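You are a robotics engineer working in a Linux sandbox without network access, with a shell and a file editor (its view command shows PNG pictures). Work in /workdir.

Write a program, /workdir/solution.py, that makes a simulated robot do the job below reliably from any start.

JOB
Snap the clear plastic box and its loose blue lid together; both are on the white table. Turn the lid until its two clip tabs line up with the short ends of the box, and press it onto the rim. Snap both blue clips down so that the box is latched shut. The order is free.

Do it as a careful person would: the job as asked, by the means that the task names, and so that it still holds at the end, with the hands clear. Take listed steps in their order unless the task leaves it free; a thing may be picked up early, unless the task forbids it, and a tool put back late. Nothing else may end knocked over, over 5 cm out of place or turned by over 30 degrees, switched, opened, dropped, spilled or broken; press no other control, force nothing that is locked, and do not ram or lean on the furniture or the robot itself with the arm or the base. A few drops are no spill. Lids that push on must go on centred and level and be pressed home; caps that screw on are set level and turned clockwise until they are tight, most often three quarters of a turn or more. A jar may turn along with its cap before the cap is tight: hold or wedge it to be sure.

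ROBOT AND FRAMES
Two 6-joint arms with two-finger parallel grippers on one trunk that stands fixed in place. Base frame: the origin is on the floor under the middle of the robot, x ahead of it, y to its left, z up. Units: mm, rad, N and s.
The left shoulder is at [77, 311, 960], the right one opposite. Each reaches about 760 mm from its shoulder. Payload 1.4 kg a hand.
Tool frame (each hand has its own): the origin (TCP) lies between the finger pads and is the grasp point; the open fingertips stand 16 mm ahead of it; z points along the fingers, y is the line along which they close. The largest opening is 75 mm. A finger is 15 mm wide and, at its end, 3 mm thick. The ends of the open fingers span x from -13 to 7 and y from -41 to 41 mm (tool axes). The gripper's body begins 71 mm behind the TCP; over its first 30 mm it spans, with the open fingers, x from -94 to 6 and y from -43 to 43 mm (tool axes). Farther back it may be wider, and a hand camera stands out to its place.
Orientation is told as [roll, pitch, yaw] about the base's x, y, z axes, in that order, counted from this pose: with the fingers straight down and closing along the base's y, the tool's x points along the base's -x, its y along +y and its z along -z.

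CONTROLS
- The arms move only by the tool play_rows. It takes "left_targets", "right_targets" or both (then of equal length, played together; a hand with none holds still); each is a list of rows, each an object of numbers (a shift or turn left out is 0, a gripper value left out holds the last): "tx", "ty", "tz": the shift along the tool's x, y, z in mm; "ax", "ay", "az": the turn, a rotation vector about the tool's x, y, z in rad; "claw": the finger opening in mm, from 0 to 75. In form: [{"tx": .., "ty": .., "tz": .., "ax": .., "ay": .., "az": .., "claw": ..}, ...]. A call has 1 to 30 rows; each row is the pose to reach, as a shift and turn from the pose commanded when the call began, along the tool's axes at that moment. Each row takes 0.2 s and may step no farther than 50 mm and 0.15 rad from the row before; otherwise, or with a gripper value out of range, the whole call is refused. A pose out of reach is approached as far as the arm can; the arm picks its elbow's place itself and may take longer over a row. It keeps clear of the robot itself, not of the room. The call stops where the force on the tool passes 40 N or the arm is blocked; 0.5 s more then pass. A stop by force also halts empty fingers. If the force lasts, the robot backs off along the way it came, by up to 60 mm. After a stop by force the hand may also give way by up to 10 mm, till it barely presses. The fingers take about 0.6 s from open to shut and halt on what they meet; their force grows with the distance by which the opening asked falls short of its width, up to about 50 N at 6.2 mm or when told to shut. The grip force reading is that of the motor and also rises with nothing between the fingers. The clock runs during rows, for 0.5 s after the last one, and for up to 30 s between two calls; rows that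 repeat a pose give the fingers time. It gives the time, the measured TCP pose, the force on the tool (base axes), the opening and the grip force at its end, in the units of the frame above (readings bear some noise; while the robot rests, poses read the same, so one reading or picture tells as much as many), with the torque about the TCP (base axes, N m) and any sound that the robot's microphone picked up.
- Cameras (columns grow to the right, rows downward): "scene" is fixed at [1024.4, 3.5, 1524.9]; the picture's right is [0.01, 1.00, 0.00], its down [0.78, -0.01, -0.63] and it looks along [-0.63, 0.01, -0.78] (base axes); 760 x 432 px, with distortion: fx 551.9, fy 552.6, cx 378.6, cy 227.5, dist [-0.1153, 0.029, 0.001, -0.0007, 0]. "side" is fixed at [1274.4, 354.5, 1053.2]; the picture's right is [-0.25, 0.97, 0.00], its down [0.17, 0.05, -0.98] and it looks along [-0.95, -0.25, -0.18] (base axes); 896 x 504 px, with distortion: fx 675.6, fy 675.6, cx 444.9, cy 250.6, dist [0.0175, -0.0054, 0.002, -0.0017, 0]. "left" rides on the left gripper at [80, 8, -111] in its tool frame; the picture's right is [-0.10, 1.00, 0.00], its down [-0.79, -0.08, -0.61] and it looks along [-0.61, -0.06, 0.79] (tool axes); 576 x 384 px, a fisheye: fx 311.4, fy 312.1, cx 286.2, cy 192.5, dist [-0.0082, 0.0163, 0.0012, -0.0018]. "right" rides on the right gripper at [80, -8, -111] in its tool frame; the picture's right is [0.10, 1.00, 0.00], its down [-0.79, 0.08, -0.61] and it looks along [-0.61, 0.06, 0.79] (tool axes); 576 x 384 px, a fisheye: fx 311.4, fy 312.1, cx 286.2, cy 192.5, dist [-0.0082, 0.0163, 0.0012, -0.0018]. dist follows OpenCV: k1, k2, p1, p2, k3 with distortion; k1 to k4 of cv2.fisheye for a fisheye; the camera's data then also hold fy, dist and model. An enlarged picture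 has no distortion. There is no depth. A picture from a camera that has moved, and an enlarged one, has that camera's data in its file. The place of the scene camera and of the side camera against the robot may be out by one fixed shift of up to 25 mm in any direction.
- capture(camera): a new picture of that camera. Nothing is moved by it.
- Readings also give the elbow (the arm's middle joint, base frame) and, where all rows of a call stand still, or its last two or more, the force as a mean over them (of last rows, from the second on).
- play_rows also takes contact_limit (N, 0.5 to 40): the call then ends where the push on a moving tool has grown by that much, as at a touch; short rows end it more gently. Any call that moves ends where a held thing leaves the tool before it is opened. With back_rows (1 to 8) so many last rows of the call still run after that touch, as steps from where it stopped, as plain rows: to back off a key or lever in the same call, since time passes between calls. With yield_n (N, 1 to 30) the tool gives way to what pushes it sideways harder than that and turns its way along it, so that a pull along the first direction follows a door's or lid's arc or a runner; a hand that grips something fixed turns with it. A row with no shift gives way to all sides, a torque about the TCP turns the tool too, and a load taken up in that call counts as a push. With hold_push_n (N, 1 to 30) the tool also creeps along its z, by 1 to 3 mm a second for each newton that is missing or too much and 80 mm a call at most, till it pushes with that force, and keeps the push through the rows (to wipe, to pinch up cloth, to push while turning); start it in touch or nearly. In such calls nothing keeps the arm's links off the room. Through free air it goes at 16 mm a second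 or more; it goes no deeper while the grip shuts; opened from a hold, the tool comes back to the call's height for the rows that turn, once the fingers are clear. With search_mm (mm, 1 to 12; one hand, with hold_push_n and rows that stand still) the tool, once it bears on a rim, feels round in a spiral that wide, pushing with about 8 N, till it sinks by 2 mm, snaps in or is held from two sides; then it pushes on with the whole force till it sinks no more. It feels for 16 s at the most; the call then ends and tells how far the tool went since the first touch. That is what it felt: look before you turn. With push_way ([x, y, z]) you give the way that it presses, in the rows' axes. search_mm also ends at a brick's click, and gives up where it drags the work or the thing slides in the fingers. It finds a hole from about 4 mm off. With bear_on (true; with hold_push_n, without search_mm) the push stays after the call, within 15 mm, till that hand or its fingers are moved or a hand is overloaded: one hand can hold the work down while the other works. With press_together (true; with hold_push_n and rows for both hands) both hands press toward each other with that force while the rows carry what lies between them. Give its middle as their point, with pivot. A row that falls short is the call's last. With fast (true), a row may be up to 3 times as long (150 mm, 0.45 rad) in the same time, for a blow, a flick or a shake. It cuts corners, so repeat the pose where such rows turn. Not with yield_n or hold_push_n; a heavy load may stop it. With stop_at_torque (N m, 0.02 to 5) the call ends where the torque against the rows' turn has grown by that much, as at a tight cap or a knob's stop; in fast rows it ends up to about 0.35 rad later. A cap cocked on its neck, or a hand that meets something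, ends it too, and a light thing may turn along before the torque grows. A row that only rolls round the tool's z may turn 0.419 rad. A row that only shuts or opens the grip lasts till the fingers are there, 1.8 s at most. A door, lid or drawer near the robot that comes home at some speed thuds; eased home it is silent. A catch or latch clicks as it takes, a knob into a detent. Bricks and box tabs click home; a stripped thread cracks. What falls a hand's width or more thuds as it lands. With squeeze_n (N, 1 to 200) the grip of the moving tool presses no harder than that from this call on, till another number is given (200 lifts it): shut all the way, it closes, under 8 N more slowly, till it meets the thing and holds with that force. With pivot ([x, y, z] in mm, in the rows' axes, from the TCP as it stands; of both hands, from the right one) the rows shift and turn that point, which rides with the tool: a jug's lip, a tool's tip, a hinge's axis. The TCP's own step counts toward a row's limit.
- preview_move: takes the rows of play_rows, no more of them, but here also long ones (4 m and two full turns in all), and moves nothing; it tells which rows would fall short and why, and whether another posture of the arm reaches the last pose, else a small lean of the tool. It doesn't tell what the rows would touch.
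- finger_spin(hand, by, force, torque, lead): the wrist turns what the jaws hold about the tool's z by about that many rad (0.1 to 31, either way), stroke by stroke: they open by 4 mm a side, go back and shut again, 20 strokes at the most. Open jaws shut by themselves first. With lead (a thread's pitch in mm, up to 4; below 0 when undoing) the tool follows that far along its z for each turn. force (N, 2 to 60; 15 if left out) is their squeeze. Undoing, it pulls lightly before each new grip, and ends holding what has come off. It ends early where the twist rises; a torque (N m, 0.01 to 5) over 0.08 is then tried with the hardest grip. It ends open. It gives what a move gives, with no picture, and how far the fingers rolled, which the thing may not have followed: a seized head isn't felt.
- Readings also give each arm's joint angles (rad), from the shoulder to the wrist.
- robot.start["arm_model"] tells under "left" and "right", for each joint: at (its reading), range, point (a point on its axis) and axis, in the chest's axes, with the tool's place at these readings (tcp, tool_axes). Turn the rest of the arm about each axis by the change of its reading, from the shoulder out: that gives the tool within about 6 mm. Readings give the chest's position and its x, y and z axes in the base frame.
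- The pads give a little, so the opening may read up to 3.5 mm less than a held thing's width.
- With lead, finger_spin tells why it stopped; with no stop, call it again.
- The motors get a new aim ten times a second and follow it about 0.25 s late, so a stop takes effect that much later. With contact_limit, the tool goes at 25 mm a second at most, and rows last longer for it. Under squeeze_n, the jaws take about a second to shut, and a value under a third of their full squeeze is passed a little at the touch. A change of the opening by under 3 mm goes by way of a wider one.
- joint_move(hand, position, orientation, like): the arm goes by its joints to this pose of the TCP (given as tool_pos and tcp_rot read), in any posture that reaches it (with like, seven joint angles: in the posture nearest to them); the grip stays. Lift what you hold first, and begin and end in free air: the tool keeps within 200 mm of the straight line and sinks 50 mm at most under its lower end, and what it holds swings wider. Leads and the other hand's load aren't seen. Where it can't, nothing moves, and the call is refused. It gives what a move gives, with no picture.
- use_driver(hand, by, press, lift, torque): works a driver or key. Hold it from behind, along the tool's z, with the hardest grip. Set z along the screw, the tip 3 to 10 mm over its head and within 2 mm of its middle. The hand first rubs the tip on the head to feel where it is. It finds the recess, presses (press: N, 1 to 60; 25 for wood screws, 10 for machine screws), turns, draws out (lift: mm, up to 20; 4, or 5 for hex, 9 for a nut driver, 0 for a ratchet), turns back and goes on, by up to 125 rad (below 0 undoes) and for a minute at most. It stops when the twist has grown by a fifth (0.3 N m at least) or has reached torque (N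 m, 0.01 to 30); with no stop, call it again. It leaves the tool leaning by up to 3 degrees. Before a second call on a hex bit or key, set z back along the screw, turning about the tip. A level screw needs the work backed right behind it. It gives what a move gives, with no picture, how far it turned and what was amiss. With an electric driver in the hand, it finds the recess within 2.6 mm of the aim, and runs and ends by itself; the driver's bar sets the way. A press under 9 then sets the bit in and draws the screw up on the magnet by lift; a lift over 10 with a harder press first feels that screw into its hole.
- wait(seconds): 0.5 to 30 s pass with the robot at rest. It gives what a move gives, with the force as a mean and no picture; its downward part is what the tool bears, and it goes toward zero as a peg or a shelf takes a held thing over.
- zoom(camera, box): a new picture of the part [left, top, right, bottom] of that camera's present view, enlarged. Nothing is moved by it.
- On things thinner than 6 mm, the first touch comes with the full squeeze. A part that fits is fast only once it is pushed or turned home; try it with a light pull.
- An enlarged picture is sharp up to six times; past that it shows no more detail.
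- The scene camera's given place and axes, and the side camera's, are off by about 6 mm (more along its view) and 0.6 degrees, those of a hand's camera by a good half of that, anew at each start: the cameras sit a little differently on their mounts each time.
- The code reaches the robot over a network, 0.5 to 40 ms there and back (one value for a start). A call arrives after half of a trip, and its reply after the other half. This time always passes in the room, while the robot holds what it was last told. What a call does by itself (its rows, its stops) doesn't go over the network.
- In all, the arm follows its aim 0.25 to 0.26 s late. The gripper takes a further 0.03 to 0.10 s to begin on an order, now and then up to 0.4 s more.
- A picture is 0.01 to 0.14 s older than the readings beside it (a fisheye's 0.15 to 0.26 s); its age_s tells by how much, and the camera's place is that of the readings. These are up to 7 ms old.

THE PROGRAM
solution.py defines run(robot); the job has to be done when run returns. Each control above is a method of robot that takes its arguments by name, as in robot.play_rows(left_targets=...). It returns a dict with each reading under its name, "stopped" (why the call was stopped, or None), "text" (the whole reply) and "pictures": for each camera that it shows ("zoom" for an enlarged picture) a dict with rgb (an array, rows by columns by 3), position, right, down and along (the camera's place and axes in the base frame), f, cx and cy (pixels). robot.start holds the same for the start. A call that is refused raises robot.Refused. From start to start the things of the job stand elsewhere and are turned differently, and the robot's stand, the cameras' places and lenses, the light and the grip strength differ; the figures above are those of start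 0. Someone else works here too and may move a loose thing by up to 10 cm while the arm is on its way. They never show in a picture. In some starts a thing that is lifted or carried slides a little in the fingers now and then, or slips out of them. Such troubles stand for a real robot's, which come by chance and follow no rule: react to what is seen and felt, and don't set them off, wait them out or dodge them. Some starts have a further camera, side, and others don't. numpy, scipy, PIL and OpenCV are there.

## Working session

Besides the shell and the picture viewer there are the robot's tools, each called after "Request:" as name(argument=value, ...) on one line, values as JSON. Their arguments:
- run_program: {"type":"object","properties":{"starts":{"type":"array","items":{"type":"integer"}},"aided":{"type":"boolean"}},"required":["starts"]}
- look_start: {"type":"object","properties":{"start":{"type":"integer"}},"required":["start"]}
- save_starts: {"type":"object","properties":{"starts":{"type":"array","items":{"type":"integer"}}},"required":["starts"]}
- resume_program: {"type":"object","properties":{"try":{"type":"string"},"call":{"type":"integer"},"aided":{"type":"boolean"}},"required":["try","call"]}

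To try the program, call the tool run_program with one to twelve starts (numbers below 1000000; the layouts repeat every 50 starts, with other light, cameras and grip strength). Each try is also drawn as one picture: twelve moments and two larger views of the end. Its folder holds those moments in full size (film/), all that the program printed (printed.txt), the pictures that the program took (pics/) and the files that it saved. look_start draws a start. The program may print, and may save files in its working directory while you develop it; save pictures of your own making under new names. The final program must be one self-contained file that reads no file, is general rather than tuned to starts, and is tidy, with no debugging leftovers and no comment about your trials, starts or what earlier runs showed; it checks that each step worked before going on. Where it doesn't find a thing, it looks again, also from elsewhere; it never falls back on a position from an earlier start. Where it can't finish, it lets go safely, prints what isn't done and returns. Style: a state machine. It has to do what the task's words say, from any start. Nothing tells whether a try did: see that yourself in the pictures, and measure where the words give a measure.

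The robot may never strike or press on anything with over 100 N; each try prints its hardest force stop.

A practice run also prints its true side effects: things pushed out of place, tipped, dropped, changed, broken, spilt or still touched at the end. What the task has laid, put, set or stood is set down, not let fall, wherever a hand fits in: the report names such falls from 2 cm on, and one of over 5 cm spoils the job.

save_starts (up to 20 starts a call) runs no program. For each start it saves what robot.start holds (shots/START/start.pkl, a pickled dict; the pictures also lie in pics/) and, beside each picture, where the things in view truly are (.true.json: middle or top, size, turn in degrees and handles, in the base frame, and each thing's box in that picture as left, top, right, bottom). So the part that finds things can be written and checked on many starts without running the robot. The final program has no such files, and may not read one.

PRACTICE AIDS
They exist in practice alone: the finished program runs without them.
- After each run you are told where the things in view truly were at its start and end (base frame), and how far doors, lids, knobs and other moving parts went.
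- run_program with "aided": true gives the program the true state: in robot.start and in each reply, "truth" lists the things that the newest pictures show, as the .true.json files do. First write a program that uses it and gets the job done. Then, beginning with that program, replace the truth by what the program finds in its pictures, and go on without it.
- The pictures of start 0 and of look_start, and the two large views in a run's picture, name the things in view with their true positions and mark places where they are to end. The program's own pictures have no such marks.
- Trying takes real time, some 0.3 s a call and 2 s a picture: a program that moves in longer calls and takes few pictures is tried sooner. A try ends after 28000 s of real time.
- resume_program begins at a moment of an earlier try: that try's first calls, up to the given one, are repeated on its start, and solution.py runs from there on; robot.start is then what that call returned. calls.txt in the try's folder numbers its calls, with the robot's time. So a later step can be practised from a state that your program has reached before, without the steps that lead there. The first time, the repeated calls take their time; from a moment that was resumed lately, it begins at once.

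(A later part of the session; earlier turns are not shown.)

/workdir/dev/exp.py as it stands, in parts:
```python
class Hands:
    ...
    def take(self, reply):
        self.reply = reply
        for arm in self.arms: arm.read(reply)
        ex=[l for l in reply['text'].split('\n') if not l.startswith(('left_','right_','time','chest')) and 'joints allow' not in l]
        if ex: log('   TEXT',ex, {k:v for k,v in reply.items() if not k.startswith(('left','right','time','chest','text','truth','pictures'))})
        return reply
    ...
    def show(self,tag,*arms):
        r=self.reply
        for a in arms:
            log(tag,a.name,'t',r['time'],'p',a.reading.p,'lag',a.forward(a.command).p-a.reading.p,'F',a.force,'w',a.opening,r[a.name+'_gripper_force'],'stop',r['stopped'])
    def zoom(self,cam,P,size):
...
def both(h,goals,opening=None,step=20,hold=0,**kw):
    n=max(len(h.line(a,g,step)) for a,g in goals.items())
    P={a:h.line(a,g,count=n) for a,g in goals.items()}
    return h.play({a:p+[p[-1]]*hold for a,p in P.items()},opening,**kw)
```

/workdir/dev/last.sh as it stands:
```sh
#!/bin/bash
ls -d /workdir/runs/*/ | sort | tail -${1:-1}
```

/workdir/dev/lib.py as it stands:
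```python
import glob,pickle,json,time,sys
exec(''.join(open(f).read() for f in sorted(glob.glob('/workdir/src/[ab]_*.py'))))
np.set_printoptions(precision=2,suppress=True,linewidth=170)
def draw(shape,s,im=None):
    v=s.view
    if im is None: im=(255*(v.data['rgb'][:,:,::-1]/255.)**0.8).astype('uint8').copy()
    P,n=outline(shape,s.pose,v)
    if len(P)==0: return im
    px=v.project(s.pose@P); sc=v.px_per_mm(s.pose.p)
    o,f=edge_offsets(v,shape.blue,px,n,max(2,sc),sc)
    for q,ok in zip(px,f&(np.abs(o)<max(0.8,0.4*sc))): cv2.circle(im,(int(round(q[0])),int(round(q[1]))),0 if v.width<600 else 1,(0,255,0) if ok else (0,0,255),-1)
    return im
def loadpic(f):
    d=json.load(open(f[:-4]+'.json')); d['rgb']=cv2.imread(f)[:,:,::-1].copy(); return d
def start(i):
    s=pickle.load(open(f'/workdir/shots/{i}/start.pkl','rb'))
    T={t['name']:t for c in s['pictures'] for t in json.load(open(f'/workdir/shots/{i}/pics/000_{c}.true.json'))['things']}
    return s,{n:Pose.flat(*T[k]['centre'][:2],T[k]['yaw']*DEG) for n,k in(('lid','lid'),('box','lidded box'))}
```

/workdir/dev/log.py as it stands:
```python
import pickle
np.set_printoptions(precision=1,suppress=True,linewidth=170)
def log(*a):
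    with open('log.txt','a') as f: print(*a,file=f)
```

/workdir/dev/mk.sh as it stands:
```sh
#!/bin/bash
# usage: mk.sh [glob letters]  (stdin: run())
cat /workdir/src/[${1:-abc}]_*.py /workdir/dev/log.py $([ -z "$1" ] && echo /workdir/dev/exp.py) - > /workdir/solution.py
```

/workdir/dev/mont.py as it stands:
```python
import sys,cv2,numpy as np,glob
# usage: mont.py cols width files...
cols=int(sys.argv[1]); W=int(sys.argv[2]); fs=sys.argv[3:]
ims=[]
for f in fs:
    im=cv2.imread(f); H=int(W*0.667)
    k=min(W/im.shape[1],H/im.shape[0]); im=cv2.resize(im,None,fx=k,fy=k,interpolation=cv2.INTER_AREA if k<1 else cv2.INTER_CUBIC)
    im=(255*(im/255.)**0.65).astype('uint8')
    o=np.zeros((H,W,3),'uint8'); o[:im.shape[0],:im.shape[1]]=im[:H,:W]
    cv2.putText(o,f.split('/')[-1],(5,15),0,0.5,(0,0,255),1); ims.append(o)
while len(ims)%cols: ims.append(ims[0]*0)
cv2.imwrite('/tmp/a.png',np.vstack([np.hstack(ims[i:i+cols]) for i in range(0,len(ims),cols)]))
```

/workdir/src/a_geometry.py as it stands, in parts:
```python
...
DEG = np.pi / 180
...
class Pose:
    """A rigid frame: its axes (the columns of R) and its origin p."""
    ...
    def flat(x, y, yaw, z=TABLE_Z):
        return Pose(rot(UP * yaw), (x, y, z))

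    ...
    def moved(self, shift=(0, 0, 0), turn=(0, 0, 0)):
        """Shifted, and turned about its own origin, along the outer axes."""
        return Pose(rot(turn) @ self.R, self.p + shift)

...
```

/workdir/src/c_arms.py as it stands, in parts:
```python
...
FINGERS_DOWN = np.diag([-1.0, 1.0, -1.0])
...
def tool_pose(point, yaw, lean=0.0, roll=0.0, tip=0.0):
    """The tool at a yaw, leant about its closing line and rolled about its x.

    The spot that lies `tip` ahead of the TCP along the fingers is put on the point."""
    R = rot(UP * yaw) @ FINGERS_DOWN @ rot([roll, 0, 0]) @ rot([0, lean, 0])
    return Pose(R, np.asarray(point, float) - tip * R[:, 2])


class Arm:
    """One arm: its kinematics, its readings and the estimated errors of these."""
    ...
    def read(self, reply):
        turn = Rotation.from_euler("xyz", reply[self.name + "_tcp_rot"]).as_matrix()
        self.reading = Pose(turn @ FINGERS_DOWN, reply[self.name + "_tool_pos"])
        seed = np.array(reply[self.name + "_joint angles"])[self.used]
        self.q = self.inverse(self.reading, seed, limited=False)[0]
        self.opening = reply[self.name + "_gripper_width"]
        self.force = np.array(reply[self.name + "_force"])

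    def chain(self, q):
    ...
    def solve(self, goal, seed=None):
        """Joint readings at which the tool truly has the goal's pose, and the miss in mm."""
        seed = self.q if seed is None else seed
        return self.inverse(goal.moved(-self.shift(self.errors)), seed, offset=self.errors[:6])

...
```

```bash
cd /workdir && d=$(dev/last.sh); cat $d/log.txt; tail -2 $d/calls.txt;  python3 dev/mont.py 2 600 $(ls $d/pics/*zoom.png | tail -2)
```

```text
settled 3 [0.4 0.3 1.5]
   TRUE lidded [454.0, 94.0, 780.0] -90.0 t0 [750.0, 811.0] | r 98.4 | l 98.3 | lid [455.0, 94.0, 814.0] -90.0 t4 [799.0, 829.0]
dx -8 left t 57.6 p [512.3  95.  818.9] lag [-2.7 -1.  -1.6] F [10.8 -4.4  0.3] w 60.0 0.2 stop None
   TRUE lidded [453.0, 94.0, 780.0] -90.0 t0 [750.0, 811.0] | r 97.6 | l 98.3 | lid [453.0, 94.0, 809.0] -90.0 t0 [800.0, 817.0]
   TRUE lidded [453.0, 94.0, 780.0] -90.0 t0 [750.0, 811.0] | r 97.6 | l 98.3 | lid [453.0, 94.0, 809.0] -90.0 t0 [800.0, 817.0]
settled 1 [-0.2 -0.1 -0.2]
   TEXT ['heard: snap'] {'stopped': None, 'heard': 'snap'}
dz -30 right t 67.2 p [455.4  90.5 835. ] lag [ -2.4  -3.5 -26.8] F [-3.6 -3.1  6.3] w 0.0 41.0 stop None
   TRUE lidded [456.0, 97.0, 780.0] -90.0 t0 [750.0, 811.0] | r 97.6 | l 98.3 | lid [456.0, 97.0, 809.0] -89.0 t0 [800.0, 817.0]
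dz -60 right t 69.0 p [467.6 105.  833.5] lag [-14.6 -18.1 -55.3] F [ 4.3  2.1 12.9] w 0.0 41.0 stop None
   TRUE lidded [469.0, 113.0, 780.0] -89.0 t0 [750.0, 811.0] | r 97.6 | l 98.3 | lid [469.0, 113.0, 809.0] -89.0 t0 [800.0, 817.0]
dz -90 right t 71.0 p [480.  118.9 832.2] lag [-27. -32. -84.] F [-2.4 -2.6 16.5] w 0.0 40.9 stop None
   TRUE lidded [483.0, 129.0, 780.0] -89.0 t0 [750.0, 811.0] | r 97.6 | l 98.3 | lid [483.0, 129.0, 809.0] -89.0 t0 [800.0, 817.0]
settled 4 [ 0.2 -0.3  2.6]
settled 2 [0.5 0.2 1.2]
   TRUE lidded [462.0, 106.0, 780.0] -90.0 t0 [750.0, 811.0] | r 97.6 | l 98.3 | lid [462.0, 106.0, 809.0] -90.0 t0 [801.0, 818.0]
87 84.9 s capture
88 85.0 s zoom
```

View /tmp/a.png

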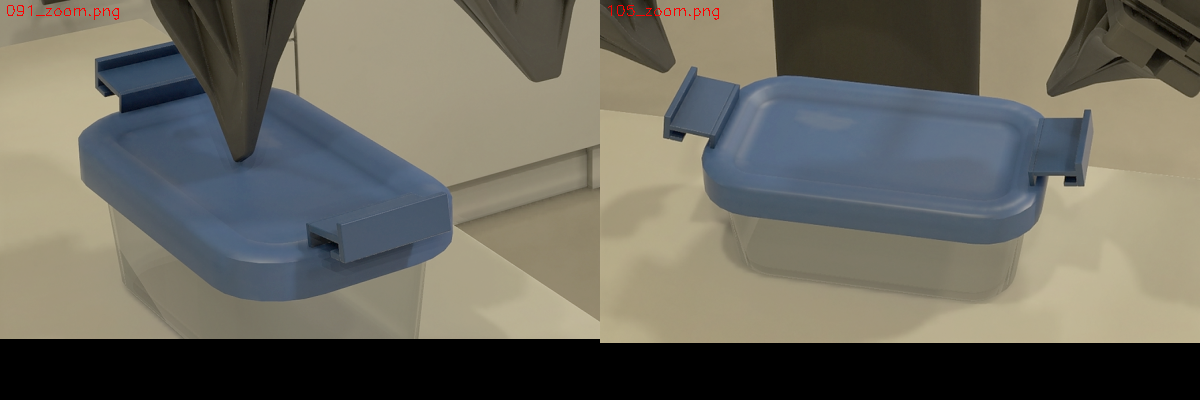

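```bash
cd /workdir && dev/mk.sh <<'EOF'
def run(robot):
    h=Hands(robot); R=h.right; L=h.left
    D=[]
    def rec():
        for a in h.arms:
            pose,axes,points=a.chain(a.q)
            J=np.vstack([np.cross(axes,pose.p-points).T/1000,axes.T])
            D.append((a.name,a.command-a.q,-J.T@np.r_[a.force,h.reply[a.name+'_wrist_torque']]))
        pickle.dump(D,open('data.pkl','wb'))
    lid=Pose.flat(462,106,90*DEG,800)
    def pose(a,x,z):
        e=1 if a is L else -1
        return tool_pose(lid@[e*x,0,z],0*DEG,-10*DEG,e*30*DEG,tip=15)
    # resync the commanded pose
    for a in h.arms:
        g=pose(a,95,50); h.take(robot.joint_move(hand=a.name,position=g.p.tolist(),orientation=Rotation.from_matrix(g.R@FINGERS_DOWN).as_euler('xyz').tolist())); a.command=a.solve(g)[0]
    rec()
    for x,z in((95,35),(95,22),(95,12),(93,4),(89,2),(84,2),(78,2),(70,2),(60,2)):
        both(h,{a:pose(a,x,z) for a in h.arms},step=4); h.show(f'{x},{z}',L,R); rec()
        h.zoom('scene',lid.p,300)
    both(h,{a:pose(a,105,10) for a in h.arms},step=8); rec()
    both(h,{a:pose(a,110,50) for a in h.arms},step=15); rec()
    h.zoom('scene',lid.p,300)
EOF
```

```text
(no output)
```

Request:
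resume_program(try="021_start2", call=86, aided=true)

```text
start 2: the program ran to its end; ended at 101 s after 24 calls; force stops 0; side effects: none; picture: runs/022_start2/film.png
truly, at the start (base frame, mm): lidded box middle [457.0, 96.0, 780.0], turned -92.0 degrees; right lid clip middle [570.0, -144.0, 775.0], turned to 98.6 degrees (shut 0.0, open 100.0); left lid clip middle [570.0, 43.0, 775.0], turned to 98.6 degrees (shut 0.0, open 100.0); lid middle [570.0, -50.0, 758.0], turned -90.0 degrees
truly, at the end (base frame, mm): lidded box middle [460.0, 96.0, 780.0], turned -92.0 degrees; right lid clip middle [457.0, 11.0, 804.0], turned to 0.1 degrees (shut 0.0, open 100.0); left lid clip middle [462.0, 181.0, 804.0], turned to -0.0 degrees (shut 0.0, open 100.0); lid middle [460.0, 96.0, 809.0], turned -92.0 degrees; beige cable usb-a plug middle [754.0, 538.0, 754.0], turned 132.0 degrees
truly, parts that move: right lid clip turns from 0 (shut) to 100 (open) degrees: 98.6 at the start, -0 to 98.6 on the way, 0.1 at the end; left lid clip turns from 0 (shut) to 100 (open) degrees: 98.6 at the start, -0 to 98.6 on the way, -0 at the end
```

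```bash
cd /workdir && d=$(dev/last.sh); cat $d/log.txt; python3 dev/mont.py 3 560 $(ls $d/pics/*zoom.png | tail -9); python3 - <<EOF
import pickle,numpy as np
np.set_printoptions(precision=2,suppress=True,linewidth=170)
D=pickle.load(open('$d/data.pkl','rb'))
for n in('left','right'):
    X=np.array([d[1] for d in D if d[0]==n]); Y=np.array([d[2] for d in D if d[0]==n])
    for j in range(6):
        c=np.polyfit(X[:,j],Y[:,j],1); print(n,j,c,np.std(Y[:,j]-np.polyval(c,X[:,j])),np.ptp(X[:,j]))
EOF
```

```text
95,35 left t 88.0 p [460.7 207.5 853.7] lag [-1.3  0.9 -5.9] F [-3.9 -1.6  1.3] w 0.1 41.2 stop None
95,35 right t 88.0 p [461.4   4.1 855.2] lag [-2.  -0.5 -7.4] F [-0.4 -0.8  1.5] w 0.0 40.6 stop None
   TRUE lidded [460.0, 104.0, 780.0] -91.0 t0 [750.0, 811.0] | r 97.6 | l 98.3 | lid [460.0, 104.0, 809.0] -90.0 t0 [801.0, 818.0]
95,22 left t 89.5 p [461.7 207.3 840.2] lag [-2.3  1.1 -5.4] F [0.9 0.  1.3] w 0.1 40.9 stop None
95,22 right t 89.5 p [461.5   4.6 843.6] lag [-2.1 -1.  -8.8] F [1.2 0.3 2.1] w 0.0 40.9 stop None
   TRUE lidded [460.0, 104.0, 780.0] -91.0 t0 [750.0, 811.0] | r 79.9 | l 96.7 | lid [460.0, 104.0, 809.0] -90.0 t0 [801.0, 818.0]
95,12 left t 90.8 p [462.2 207.4 831.2] lag [-2.8  1.  -6.4] F [-0.3 -0.7  2.9] w 0.1 40.8 stop None
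95,12 right t 90.8 p [461.7   4.8 833.1] lag [-2.3 -1.2 -8.3] F [0.5 0.5 1.3] w 0.0 40.8 stop None
   TRUE lidded [460.0, 104.0, 780.0] -91.0 t0 [750.0, 811.0] | r 45.4 | l 69.5 | lid [460.0, 104.0, 809.0] -90.0 t0 [801.0, 818.0]
93,4 left t 92.1 p [461.8 206.3 822.8] lag [-2.4  0.1 -6. ] F [-3.   1.3  2.1] w 0.1 40.4 stop None
93,4 right t 92.1 p [461.4   5.2 824.6] lag [-2.   0.4 -7.8] F [4.  1.4 1.4] w 0.0 40.6 stop None
   TRUE lidded [460.0, 104.0, 780.0] -91.0 t0 [750.0, 811.0] | r 24.7 | l 38.4 | lid [460.0, 104.0, 809.0] -90.0 t0 [801.0, 818.0]
   TEXT ['heard: click'] {'stopped': None, 'heard': 'click'}
89,2 left t 93.1 p [462.5 204.7 820.8] lag [-3.1 -2.3 -6. ] F [3.4 1.6 2.2] w 0.1 40.9 stop None
89,2 right t 93.1 p [459.3   8.2 819.7] lag [ 0.1  1.4 -4.9] F [-4.5 -3.1  0.4] w 0.0 41.2 stop None
   TRUE lidded [460.0, 104.0, 780.0] -91.0 t0 [750.0, 811.0] | r 0.0 | l 31.6 | lid [460.0, 104.0, 809.0] -91.0 t0 [801.0, 818.0]
84,2 left t 94.2 p [462.7 202.  820.4] lag [-3.3 -4.6 -5.6] F [-0.2  1.3  0.7] w 0.1 41.1 stop None
84,2 right t 94.2 p [459.   10.8 818.6] lag [ 0.4  3.8 -3.8] F [-4.6 -4.3  1.9] w 0.0 41.1 stop None
   TRUE lidded [461.0, 102.0, 780.0] -91.0 t0 [750.0, 811.0] | r -0.0 | l 24.8 | lid [461.0, 102.0, 809.0] -91.0 t0 [801.0, 818.0]
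   TEXT ['heard: click'] {'stopped': None, 'heard': 'click'}
78,2 left t 95.3 p [462.5 199.3 819. ] lag [-3.1 -7.9 -4.2] F [1.  2.5 0.8] w 0.1 40.6 stop None
78,2 right t 95.3 p [460.1  12.8 817.5] lag [-0.7  7.8 -2.7] F [-5.4 -4.5  2. ] w 0.0 41.1 stop None
   TRUE lidded [461.0, 103.0, 780.0] -91.0 t0 [750.0, 811.0] | r -0.0 | l -0.0 | lid [461.0, 103.0, 809.0] -90.0 t0 [801.0, 818.0]
70,2 left t 96.3 p [463.  198.1 817. ] lag [ -3.6 -14.7  -2.2] F [0.7 5.2 1.4] w 0.1 40.2 stop None
70,2 right t 96.3 p [460.3  13.9 818. ] lag [-0.9 14.7 -3.2] F [-5.8 -6.7  0.4] w 0.0 40.4 stop None
   TRUE lidded [461.0, 103.0, 780.0] -91.0 t0 [750.0, 811.0] | r -0.0 | l -0.0 | lid [461.0, 103.0, 809.0] -90.0 t0 [801.0, 818.0]
60,2 left t 97.5 p [463.7 197.4 814.4] lag [ -4.3 -24.    0.4] F [0.5 6.3 2.2] w 0.1 41.2 stop None
60,2 right t 97.5 p [460.2  14.9 817.5] lag [-0.8 23.7 -2.7] F [ -5.9 -10.1   3.8] w 0.0 40.8 stop None
   TRUE lidded [461.0, 103.0, 780.0] -90.0 t0 [750.0, 811.0] | r -0.0 | l -0.0 | lid [461.0, 103.0, 809.0] -90.0 t0 [801.0, 818.0]
   TRUE lidded [460.0, 96.0, 780.0] -92.0 t0 [750.0, 811.0] | r 0.1 | l -0.0 | lid [460.0, 96.0, 809.0] -92.0 t0 [801.0, 818.0]
left 0 [76.36 -0.02] 0.3510967087837403 0.04114743223439704
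left 1 [64.1  -0.36] 0.462959927433966 0.027749688623355806
left 2 [115.36  -0.2 ] 0.6321602149584068 0.018551867232168062
left 3 [-36.94  -0.36] 0.48202097183244685 0.028606699019227078
left 4 [16.42  0.13] 0.19938704075411806 0.057431251629975755
left 5 [11.03 -0.04] 0.05647655338295877 0.03525505343694564
right 0 [44.94  0.07] 0.4995583935115461 0.03447557272412416
right 1 [10.32 -0.04] 0.71027545020502 0.04220348617245839
right 2 [138.53  -0.09] 0.8779297828889047 0.02797644174631153
right 3 [24.42 -0.25] 1.0243782876787135 0.08185981948585402
right 4 [12.79  0.02] 0.1870098025122382 0.035487946819928506
right 5 [17.5  -0.02] 0.0966476527081529 0.03181911523169079
```

View /tmp/a.png

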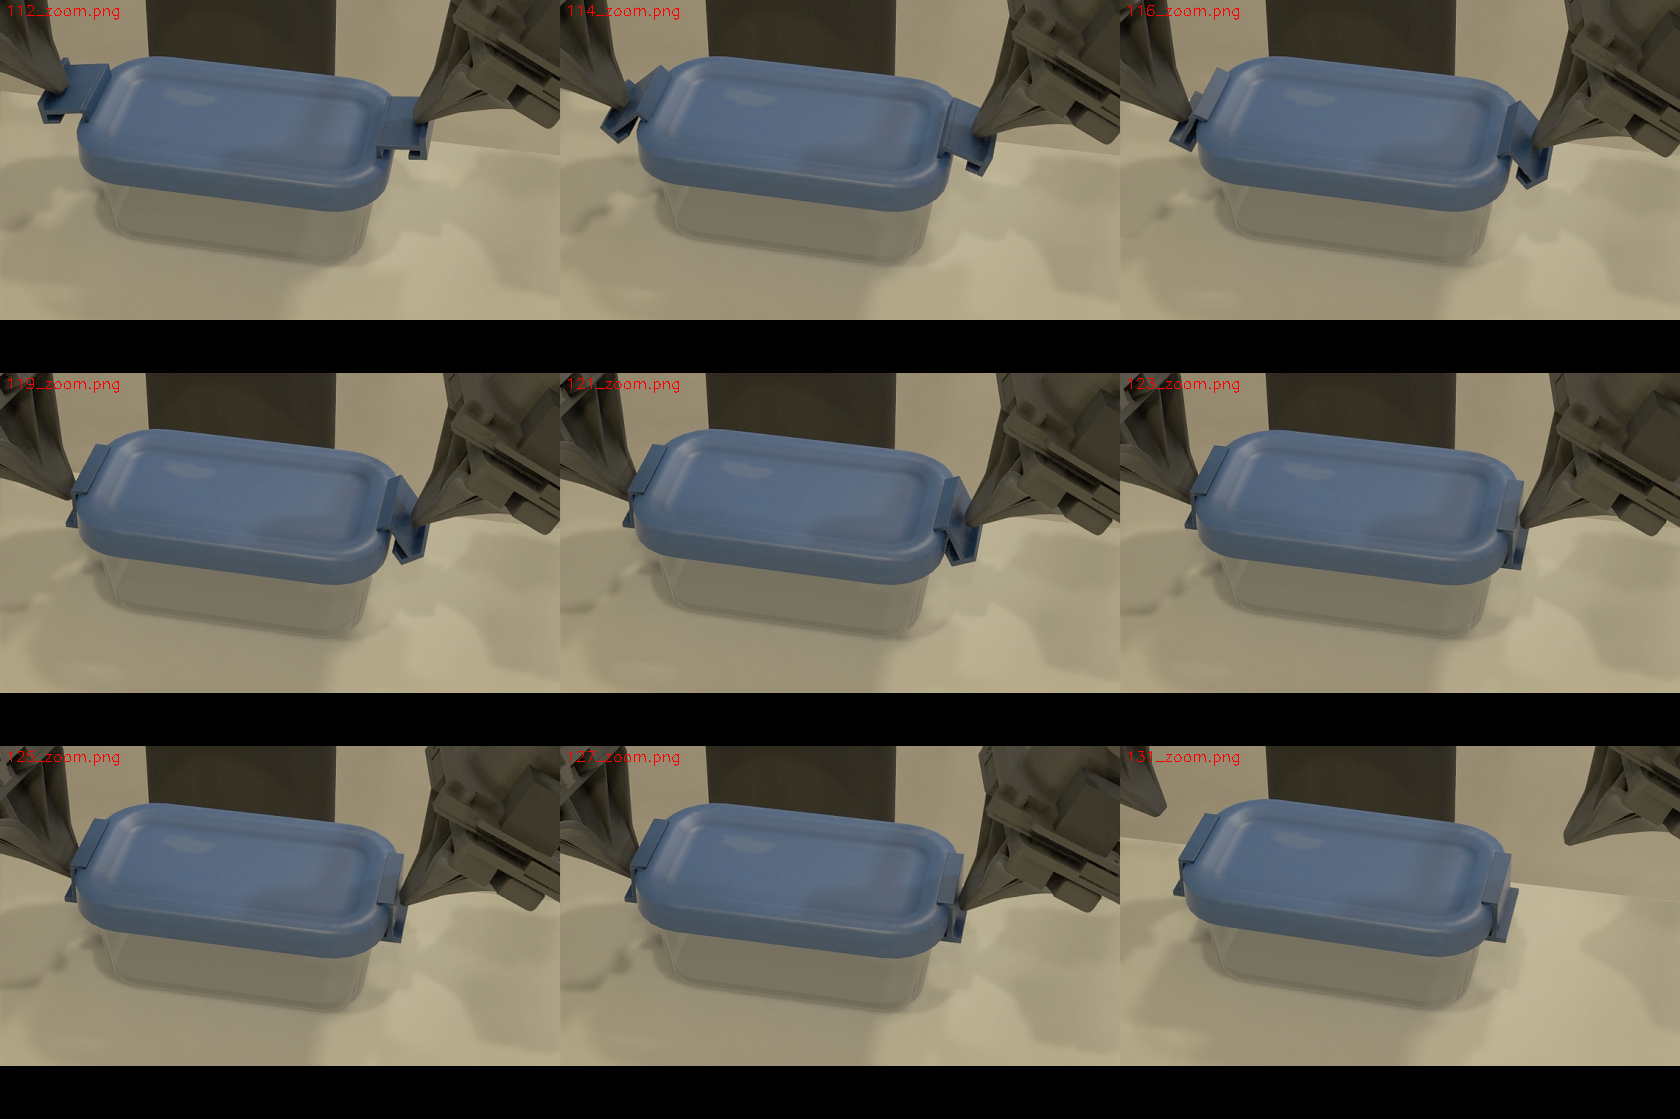

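```bash
cd /workdir
python3 - <<'EOF'
exec(open('/workdir/dev/lib.py').read()); exec(open('/workdir/src/c_arms.py').read())
s,T=start(2); a=Arm('right',s); l=Arm('left',s)
cases=[(a,tool_pose([454,45,735],90*DEG,-15*DEG,tip=15),[-4.5,-1.4,-89.4],[-3.1,-2.9,26.9]),
(a,tool_pose([453,94,735],90*DEG,-28*DEG,tip=15),[-27,-32,-84],[-2.4,-2.6,16.5]),
(a,tool_pose([460,46,802],0,-10*DEG,-30*DEG,tip=15),[-.8,23.7,-2.7],[-5.9,-10.1,3.8]),
(l,tool_pose([460,166,802],0,-10*DEG,30*DEG,tip=15),[-4.3,-24,.4],[.5,6.3,2.2])]
for K in([80,80,80,10,10,10],[80,80,80,40,10,10],[80,80,80,20,15,15]):
  print(K)
  for arm,g,lag,F in cases:
    q=arm.solve(g.moved(-np.array(lag)/2))[0]
    pose,axes,points=arm.chain(q); J=np.cross(axes,pose.p+15*pose.R[:,2]-points).T/1000
    C=J@np.diag(1/np.array(K))@J.T*1000
    print('  ',-np.linalg.solve(C,lag),F,'  lag per N down',C[:,2])
EOF
```

```text
[80, 80, 80, 10, 10, 10]
   [-5.22 -5.34 26.32] [-3.1, -2.9, 26.9]   lag per N down [1.86 1.68 4.11]
   [-1.67 -2.57 17.45] [-2.4, -2.6, 16.5]   lag per N down [2.34 2.88 5.46]
   [-1.5  -7.25  5.2 ] [-5.9, -10.1, 3.8]   lag per N down [2.36 2.93 5.29]
   [-0.74  6.57  3.39] [0.5, 6.3, 2.2]   lag per N down [ 1.78 -1.63  3.43]
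[80, 80, 80, 40, 10, 10]
   [-15.55 -14.65  33.39] [-3.1, -2.9, 26.9]   lag per N down [1.63 1.49 4.09]
   [-0.1  -0.83 16.44] [-2.4, -2.6, 16.5]   lag per N down [1.56 2.18 5.23]
   [ -6.47 -12.35   8.18] [-5.9, -10.1, 3.8]   lag per N down [1.36 2.34 4.94]
   [-2.63  7.43  4.6 ] [0.5, 6.3, 2.2]   lag per N down [ 1.57 -1.61  3.42]
[80, 80, 80, 20, 15, 15]
   [-9.23 -8.92 29.06] [-3.1, -2.9, 26.9]   lag per N down [1.72 1.54 4.1 ]
   [-1.42 -1.66 17.18] [-2.4, -2.6, 16.5]   lag per N down [1.96 2.28 5.27]
   [-3.4  -9.57  6.3 ] [-5.9, -10.1, 3.8]   lag per N down [1.99 2.19 4.83]
   [-1.28  7.7   3.35] [0.5, 6.3, 2.2]   lag per N down [ 1.74 -1.12  3.13]
```

```bash
cd /workdir
python3 - <<'EOF'
exec(open('/workdir/dev/lib.py').read())
rows=[]
for i in range(35):
    s,T=start(i)
    o=[t for c in s['pictures'] for t in json.load(open(f'/workdir/shots/{i}/pics/000_{c}.true.json'))['things'] if 'lid' not in t['name']]
    o={t['name']:t for t in o}
    near=sorted(o.values(),key=lambda t:np.hypot(t['centre'][0]-575,t['centre'][1]+105))[:1]
    print(i,np.round(s['pictures']['scene']['position']),np.round(s['pictures']['side']['position']),'L',np.round(s['left_tool_pos']),'R',np.round(s['right_tool_pos']),T['lid'].p[:2],T['box'].p[:2],round(T['box'].yaw/DEG),[(t['name'][:5],t['centre'][:2]) for t in near])
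EOF
```

```text
0 [1024.    4. 1525.] [1274.  354. 1053.] L [ 262.  459. 1017.] R [ 301. -143.  967.] [570. -50.] [637. 162.] 178 []
1 [ 922.  240. 1497.] [1034. -319. 1077.] L [281. 443. 966.] R [ 343. -195.  967.] [ 520. -100.] [483.  98.] 118 []
2 [1080.  230. 1312.] [ 801.  798. 1139.] L [ 267.  454. 1012.] R [ 248. -110. 1026.] [570. -50.] [457.  96.] -92 []
3 [ 551.  707. 1447.] [1075.  -77. 1133.] L [263. 465. 966.] R [ 302. -141.  967.] [520. -50.] [419. 194.] 92 []
4 [ 944. -177. 1456.] [ 942.  772. 1043.] L [257. 470. 966.] R [320. -95. 968.] [520. -50.] [591. 259.] 98 []
5 [ 810.  308. 1454.] [ 358.  774. 1167.] L [349. 189. 968.] R [ 319. -100.  968.] [470. -50.] [447. 258.] -131 []
6 [ 819.  368. 1530.] [1136.   94. 1094.] L [ 275.  446. 1004.] R [ 344. -191.  967.] [ 520. -100.] [420. 174.] 49 []
7 [ 848.  535. 1389.] [ 882. -312. 1214.] L [ 242.  486. 1016.] R [ 311. -119.  968.] [520.   0.] [454. 277.] -68 []
8 [ 696.  674. 1423.] [ 968. -437. 1079.] L [270. 455. 965.] R [ 302. -135.  968.] [ 520. -100.] [514. 243.] 38 []
9 [1029.  196. 1483.] [ 776.  870. 1138.] L [246. 481. 966.] R [ 256.  -94. 1020.] [570.   0.] [592. 255.] 27 []
10 [1127.  114. 1376.] [ 559.  894. 1209.] L [265. 463. 965.] R [258. -84. 989.] [520. -50.] [591. 156.] -26 []
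11 [ 731.  518. 1482.] [1112.  197. 1032.] L [258. 469. 966.] R [320. -91. 969.] [470. -50.] [431. 227.] 19 []
12 [ 780. -392. 1397.] [1152.  508. 1032.] L [262. 463. 965.] R [ 317. -102.  967.] [570. -50.] [568. 170.] 156 []
13 [1001.  348. 1323.] [ 691.  838. 1135.] L [260. 468. 965.] R [ 305. -133. 1008.] [520. -50.] [405. 221.] 147 []
14 [1066.  868. 1553.] [1165.  147. 1172.] L [238. 495. 966.] R [266. -60. 967.] [470.   0.] [535. 308.] 76 []
15 [ 973.  -92. 1333.] [   5.  690. 1089.] L [ 305.  134. 1001.] R [318. -96. 967.] [570. -50.] [431. 205.] 62 []
16 [ 965. -286. 1398.] [  62. -552. 1072.] L [280. 441. 965.] R [ 286. -171.  990.] [ 520. -100.] [560.  88.] 44 []
17 [ 945.  149. 1491.] [ 738.  836. 1153.] L [244. 482. 964.] R [ 264.  -68. 1007.] [520.   0.] [509. 237.] 137 []
18 [ 730.  506. 1552.] [1227.  175. 1109.] L [280. 437. 988.] R [ 348. -247.  967.] [ 470. -100.] [609.  75.] -70 [('beige', [654.0, 488.0])]
19 [1065.   78. 1332.] [ 900. -540. 1112.] L [306. 132. 967.] R [ 286. -168. 1013.] [ 520. -100.] [622. 132.] 71 []
20 [ 658.  582. 1499.] [ 918. -462. 1085.] L [277. 446. 969.] R [ 300. -144. 1003.] [ 520. -100.] [500. 146.] -27 []
21 [1065.  140. 1458.] [ 200. -546. 1208.] L [261. 466. 990.] R [318. -97. 967.] [520. -50.] [623. 208.] -80 []
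22 [ 922. -212. 1406.] [ 940.  610. 1212.] L [ 279.  444. 1003.] R [ 280. -179. 1020.] [ 520. -100.] [470. 127.] 141 []
23 [1120. -164. 1307.] [ 704.  888. 1178.] L [ 264.  464. 1007.] R [ 306. -134. 1015.] [520. -50.] [651. 170.] 85 []
24 [ 761. -203. 1440.] [ 307. -588. 1144.] L [345. 193. 967.] R [ 265.  -75. 1012.] [470.   0.] [490. 176.] 176 []
25 [ 878. -169. 1490.] [1000.  624. 1202.] L [256. 472. 965.] R [257. -87. 991.] [520. -50.] [521. 277.] 14 []
26 [ 689.  381. 1510.] [ 628. -581. 1082.] L [340. 200. 967.] R [ 306. -131. 1014.] [520. -50.] [440. 249.] -77 []
27 [ 942. -286. 1379.] [1177.  247. 1170.] L [336. 209. 967.] R [320. -94. 968.] [570.   0.] [634. 214.] -21 []
28 [1025.  -24. 1372.] [1050.  606. 1074.] L [242. 491. 965.] R [268. -55. 967.] [570.   0.] [502. 325.] 135 []
29 [1087.   61. 1344.] [1070.  582. 1088.] L [256. 473. 965.] R [319. -98. 967.] [520. -50.] [510. 283.] -171 []
30 [ 727.   40. 1493.] [ 245.  745. 1089.] L [ 249.  114. 1024.] R [ 304. -131.  967.] [470. -50.] [350. 153.] 50 []
31 [1081.  328. 1354.] [ 696. -936. 1129.] L [260. 468. 964.] R [ 254.  -96. 1009.] [520. -50.] [557. 217.] 69 []
32 [ 371.  606. 1554.] [ 259. -557. 1213.] L [266. 460. 987.] R [ 258.  -86. 1016.] [470. -50.] [474. 135.] 20 []
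33 [ 627.  952. 1698.] [1087. -165. 1175.] L [260. 470. 966.] R [320. -92. 968.] [570. -50.] [501. 230.] -66 []
34 [ 831.  488. 1531.] [1153.  -73. 1209.] L [264. 462. 965.] R [ 293. -159. 1000.] [570. -50.] [595. 157.] 84 []
```

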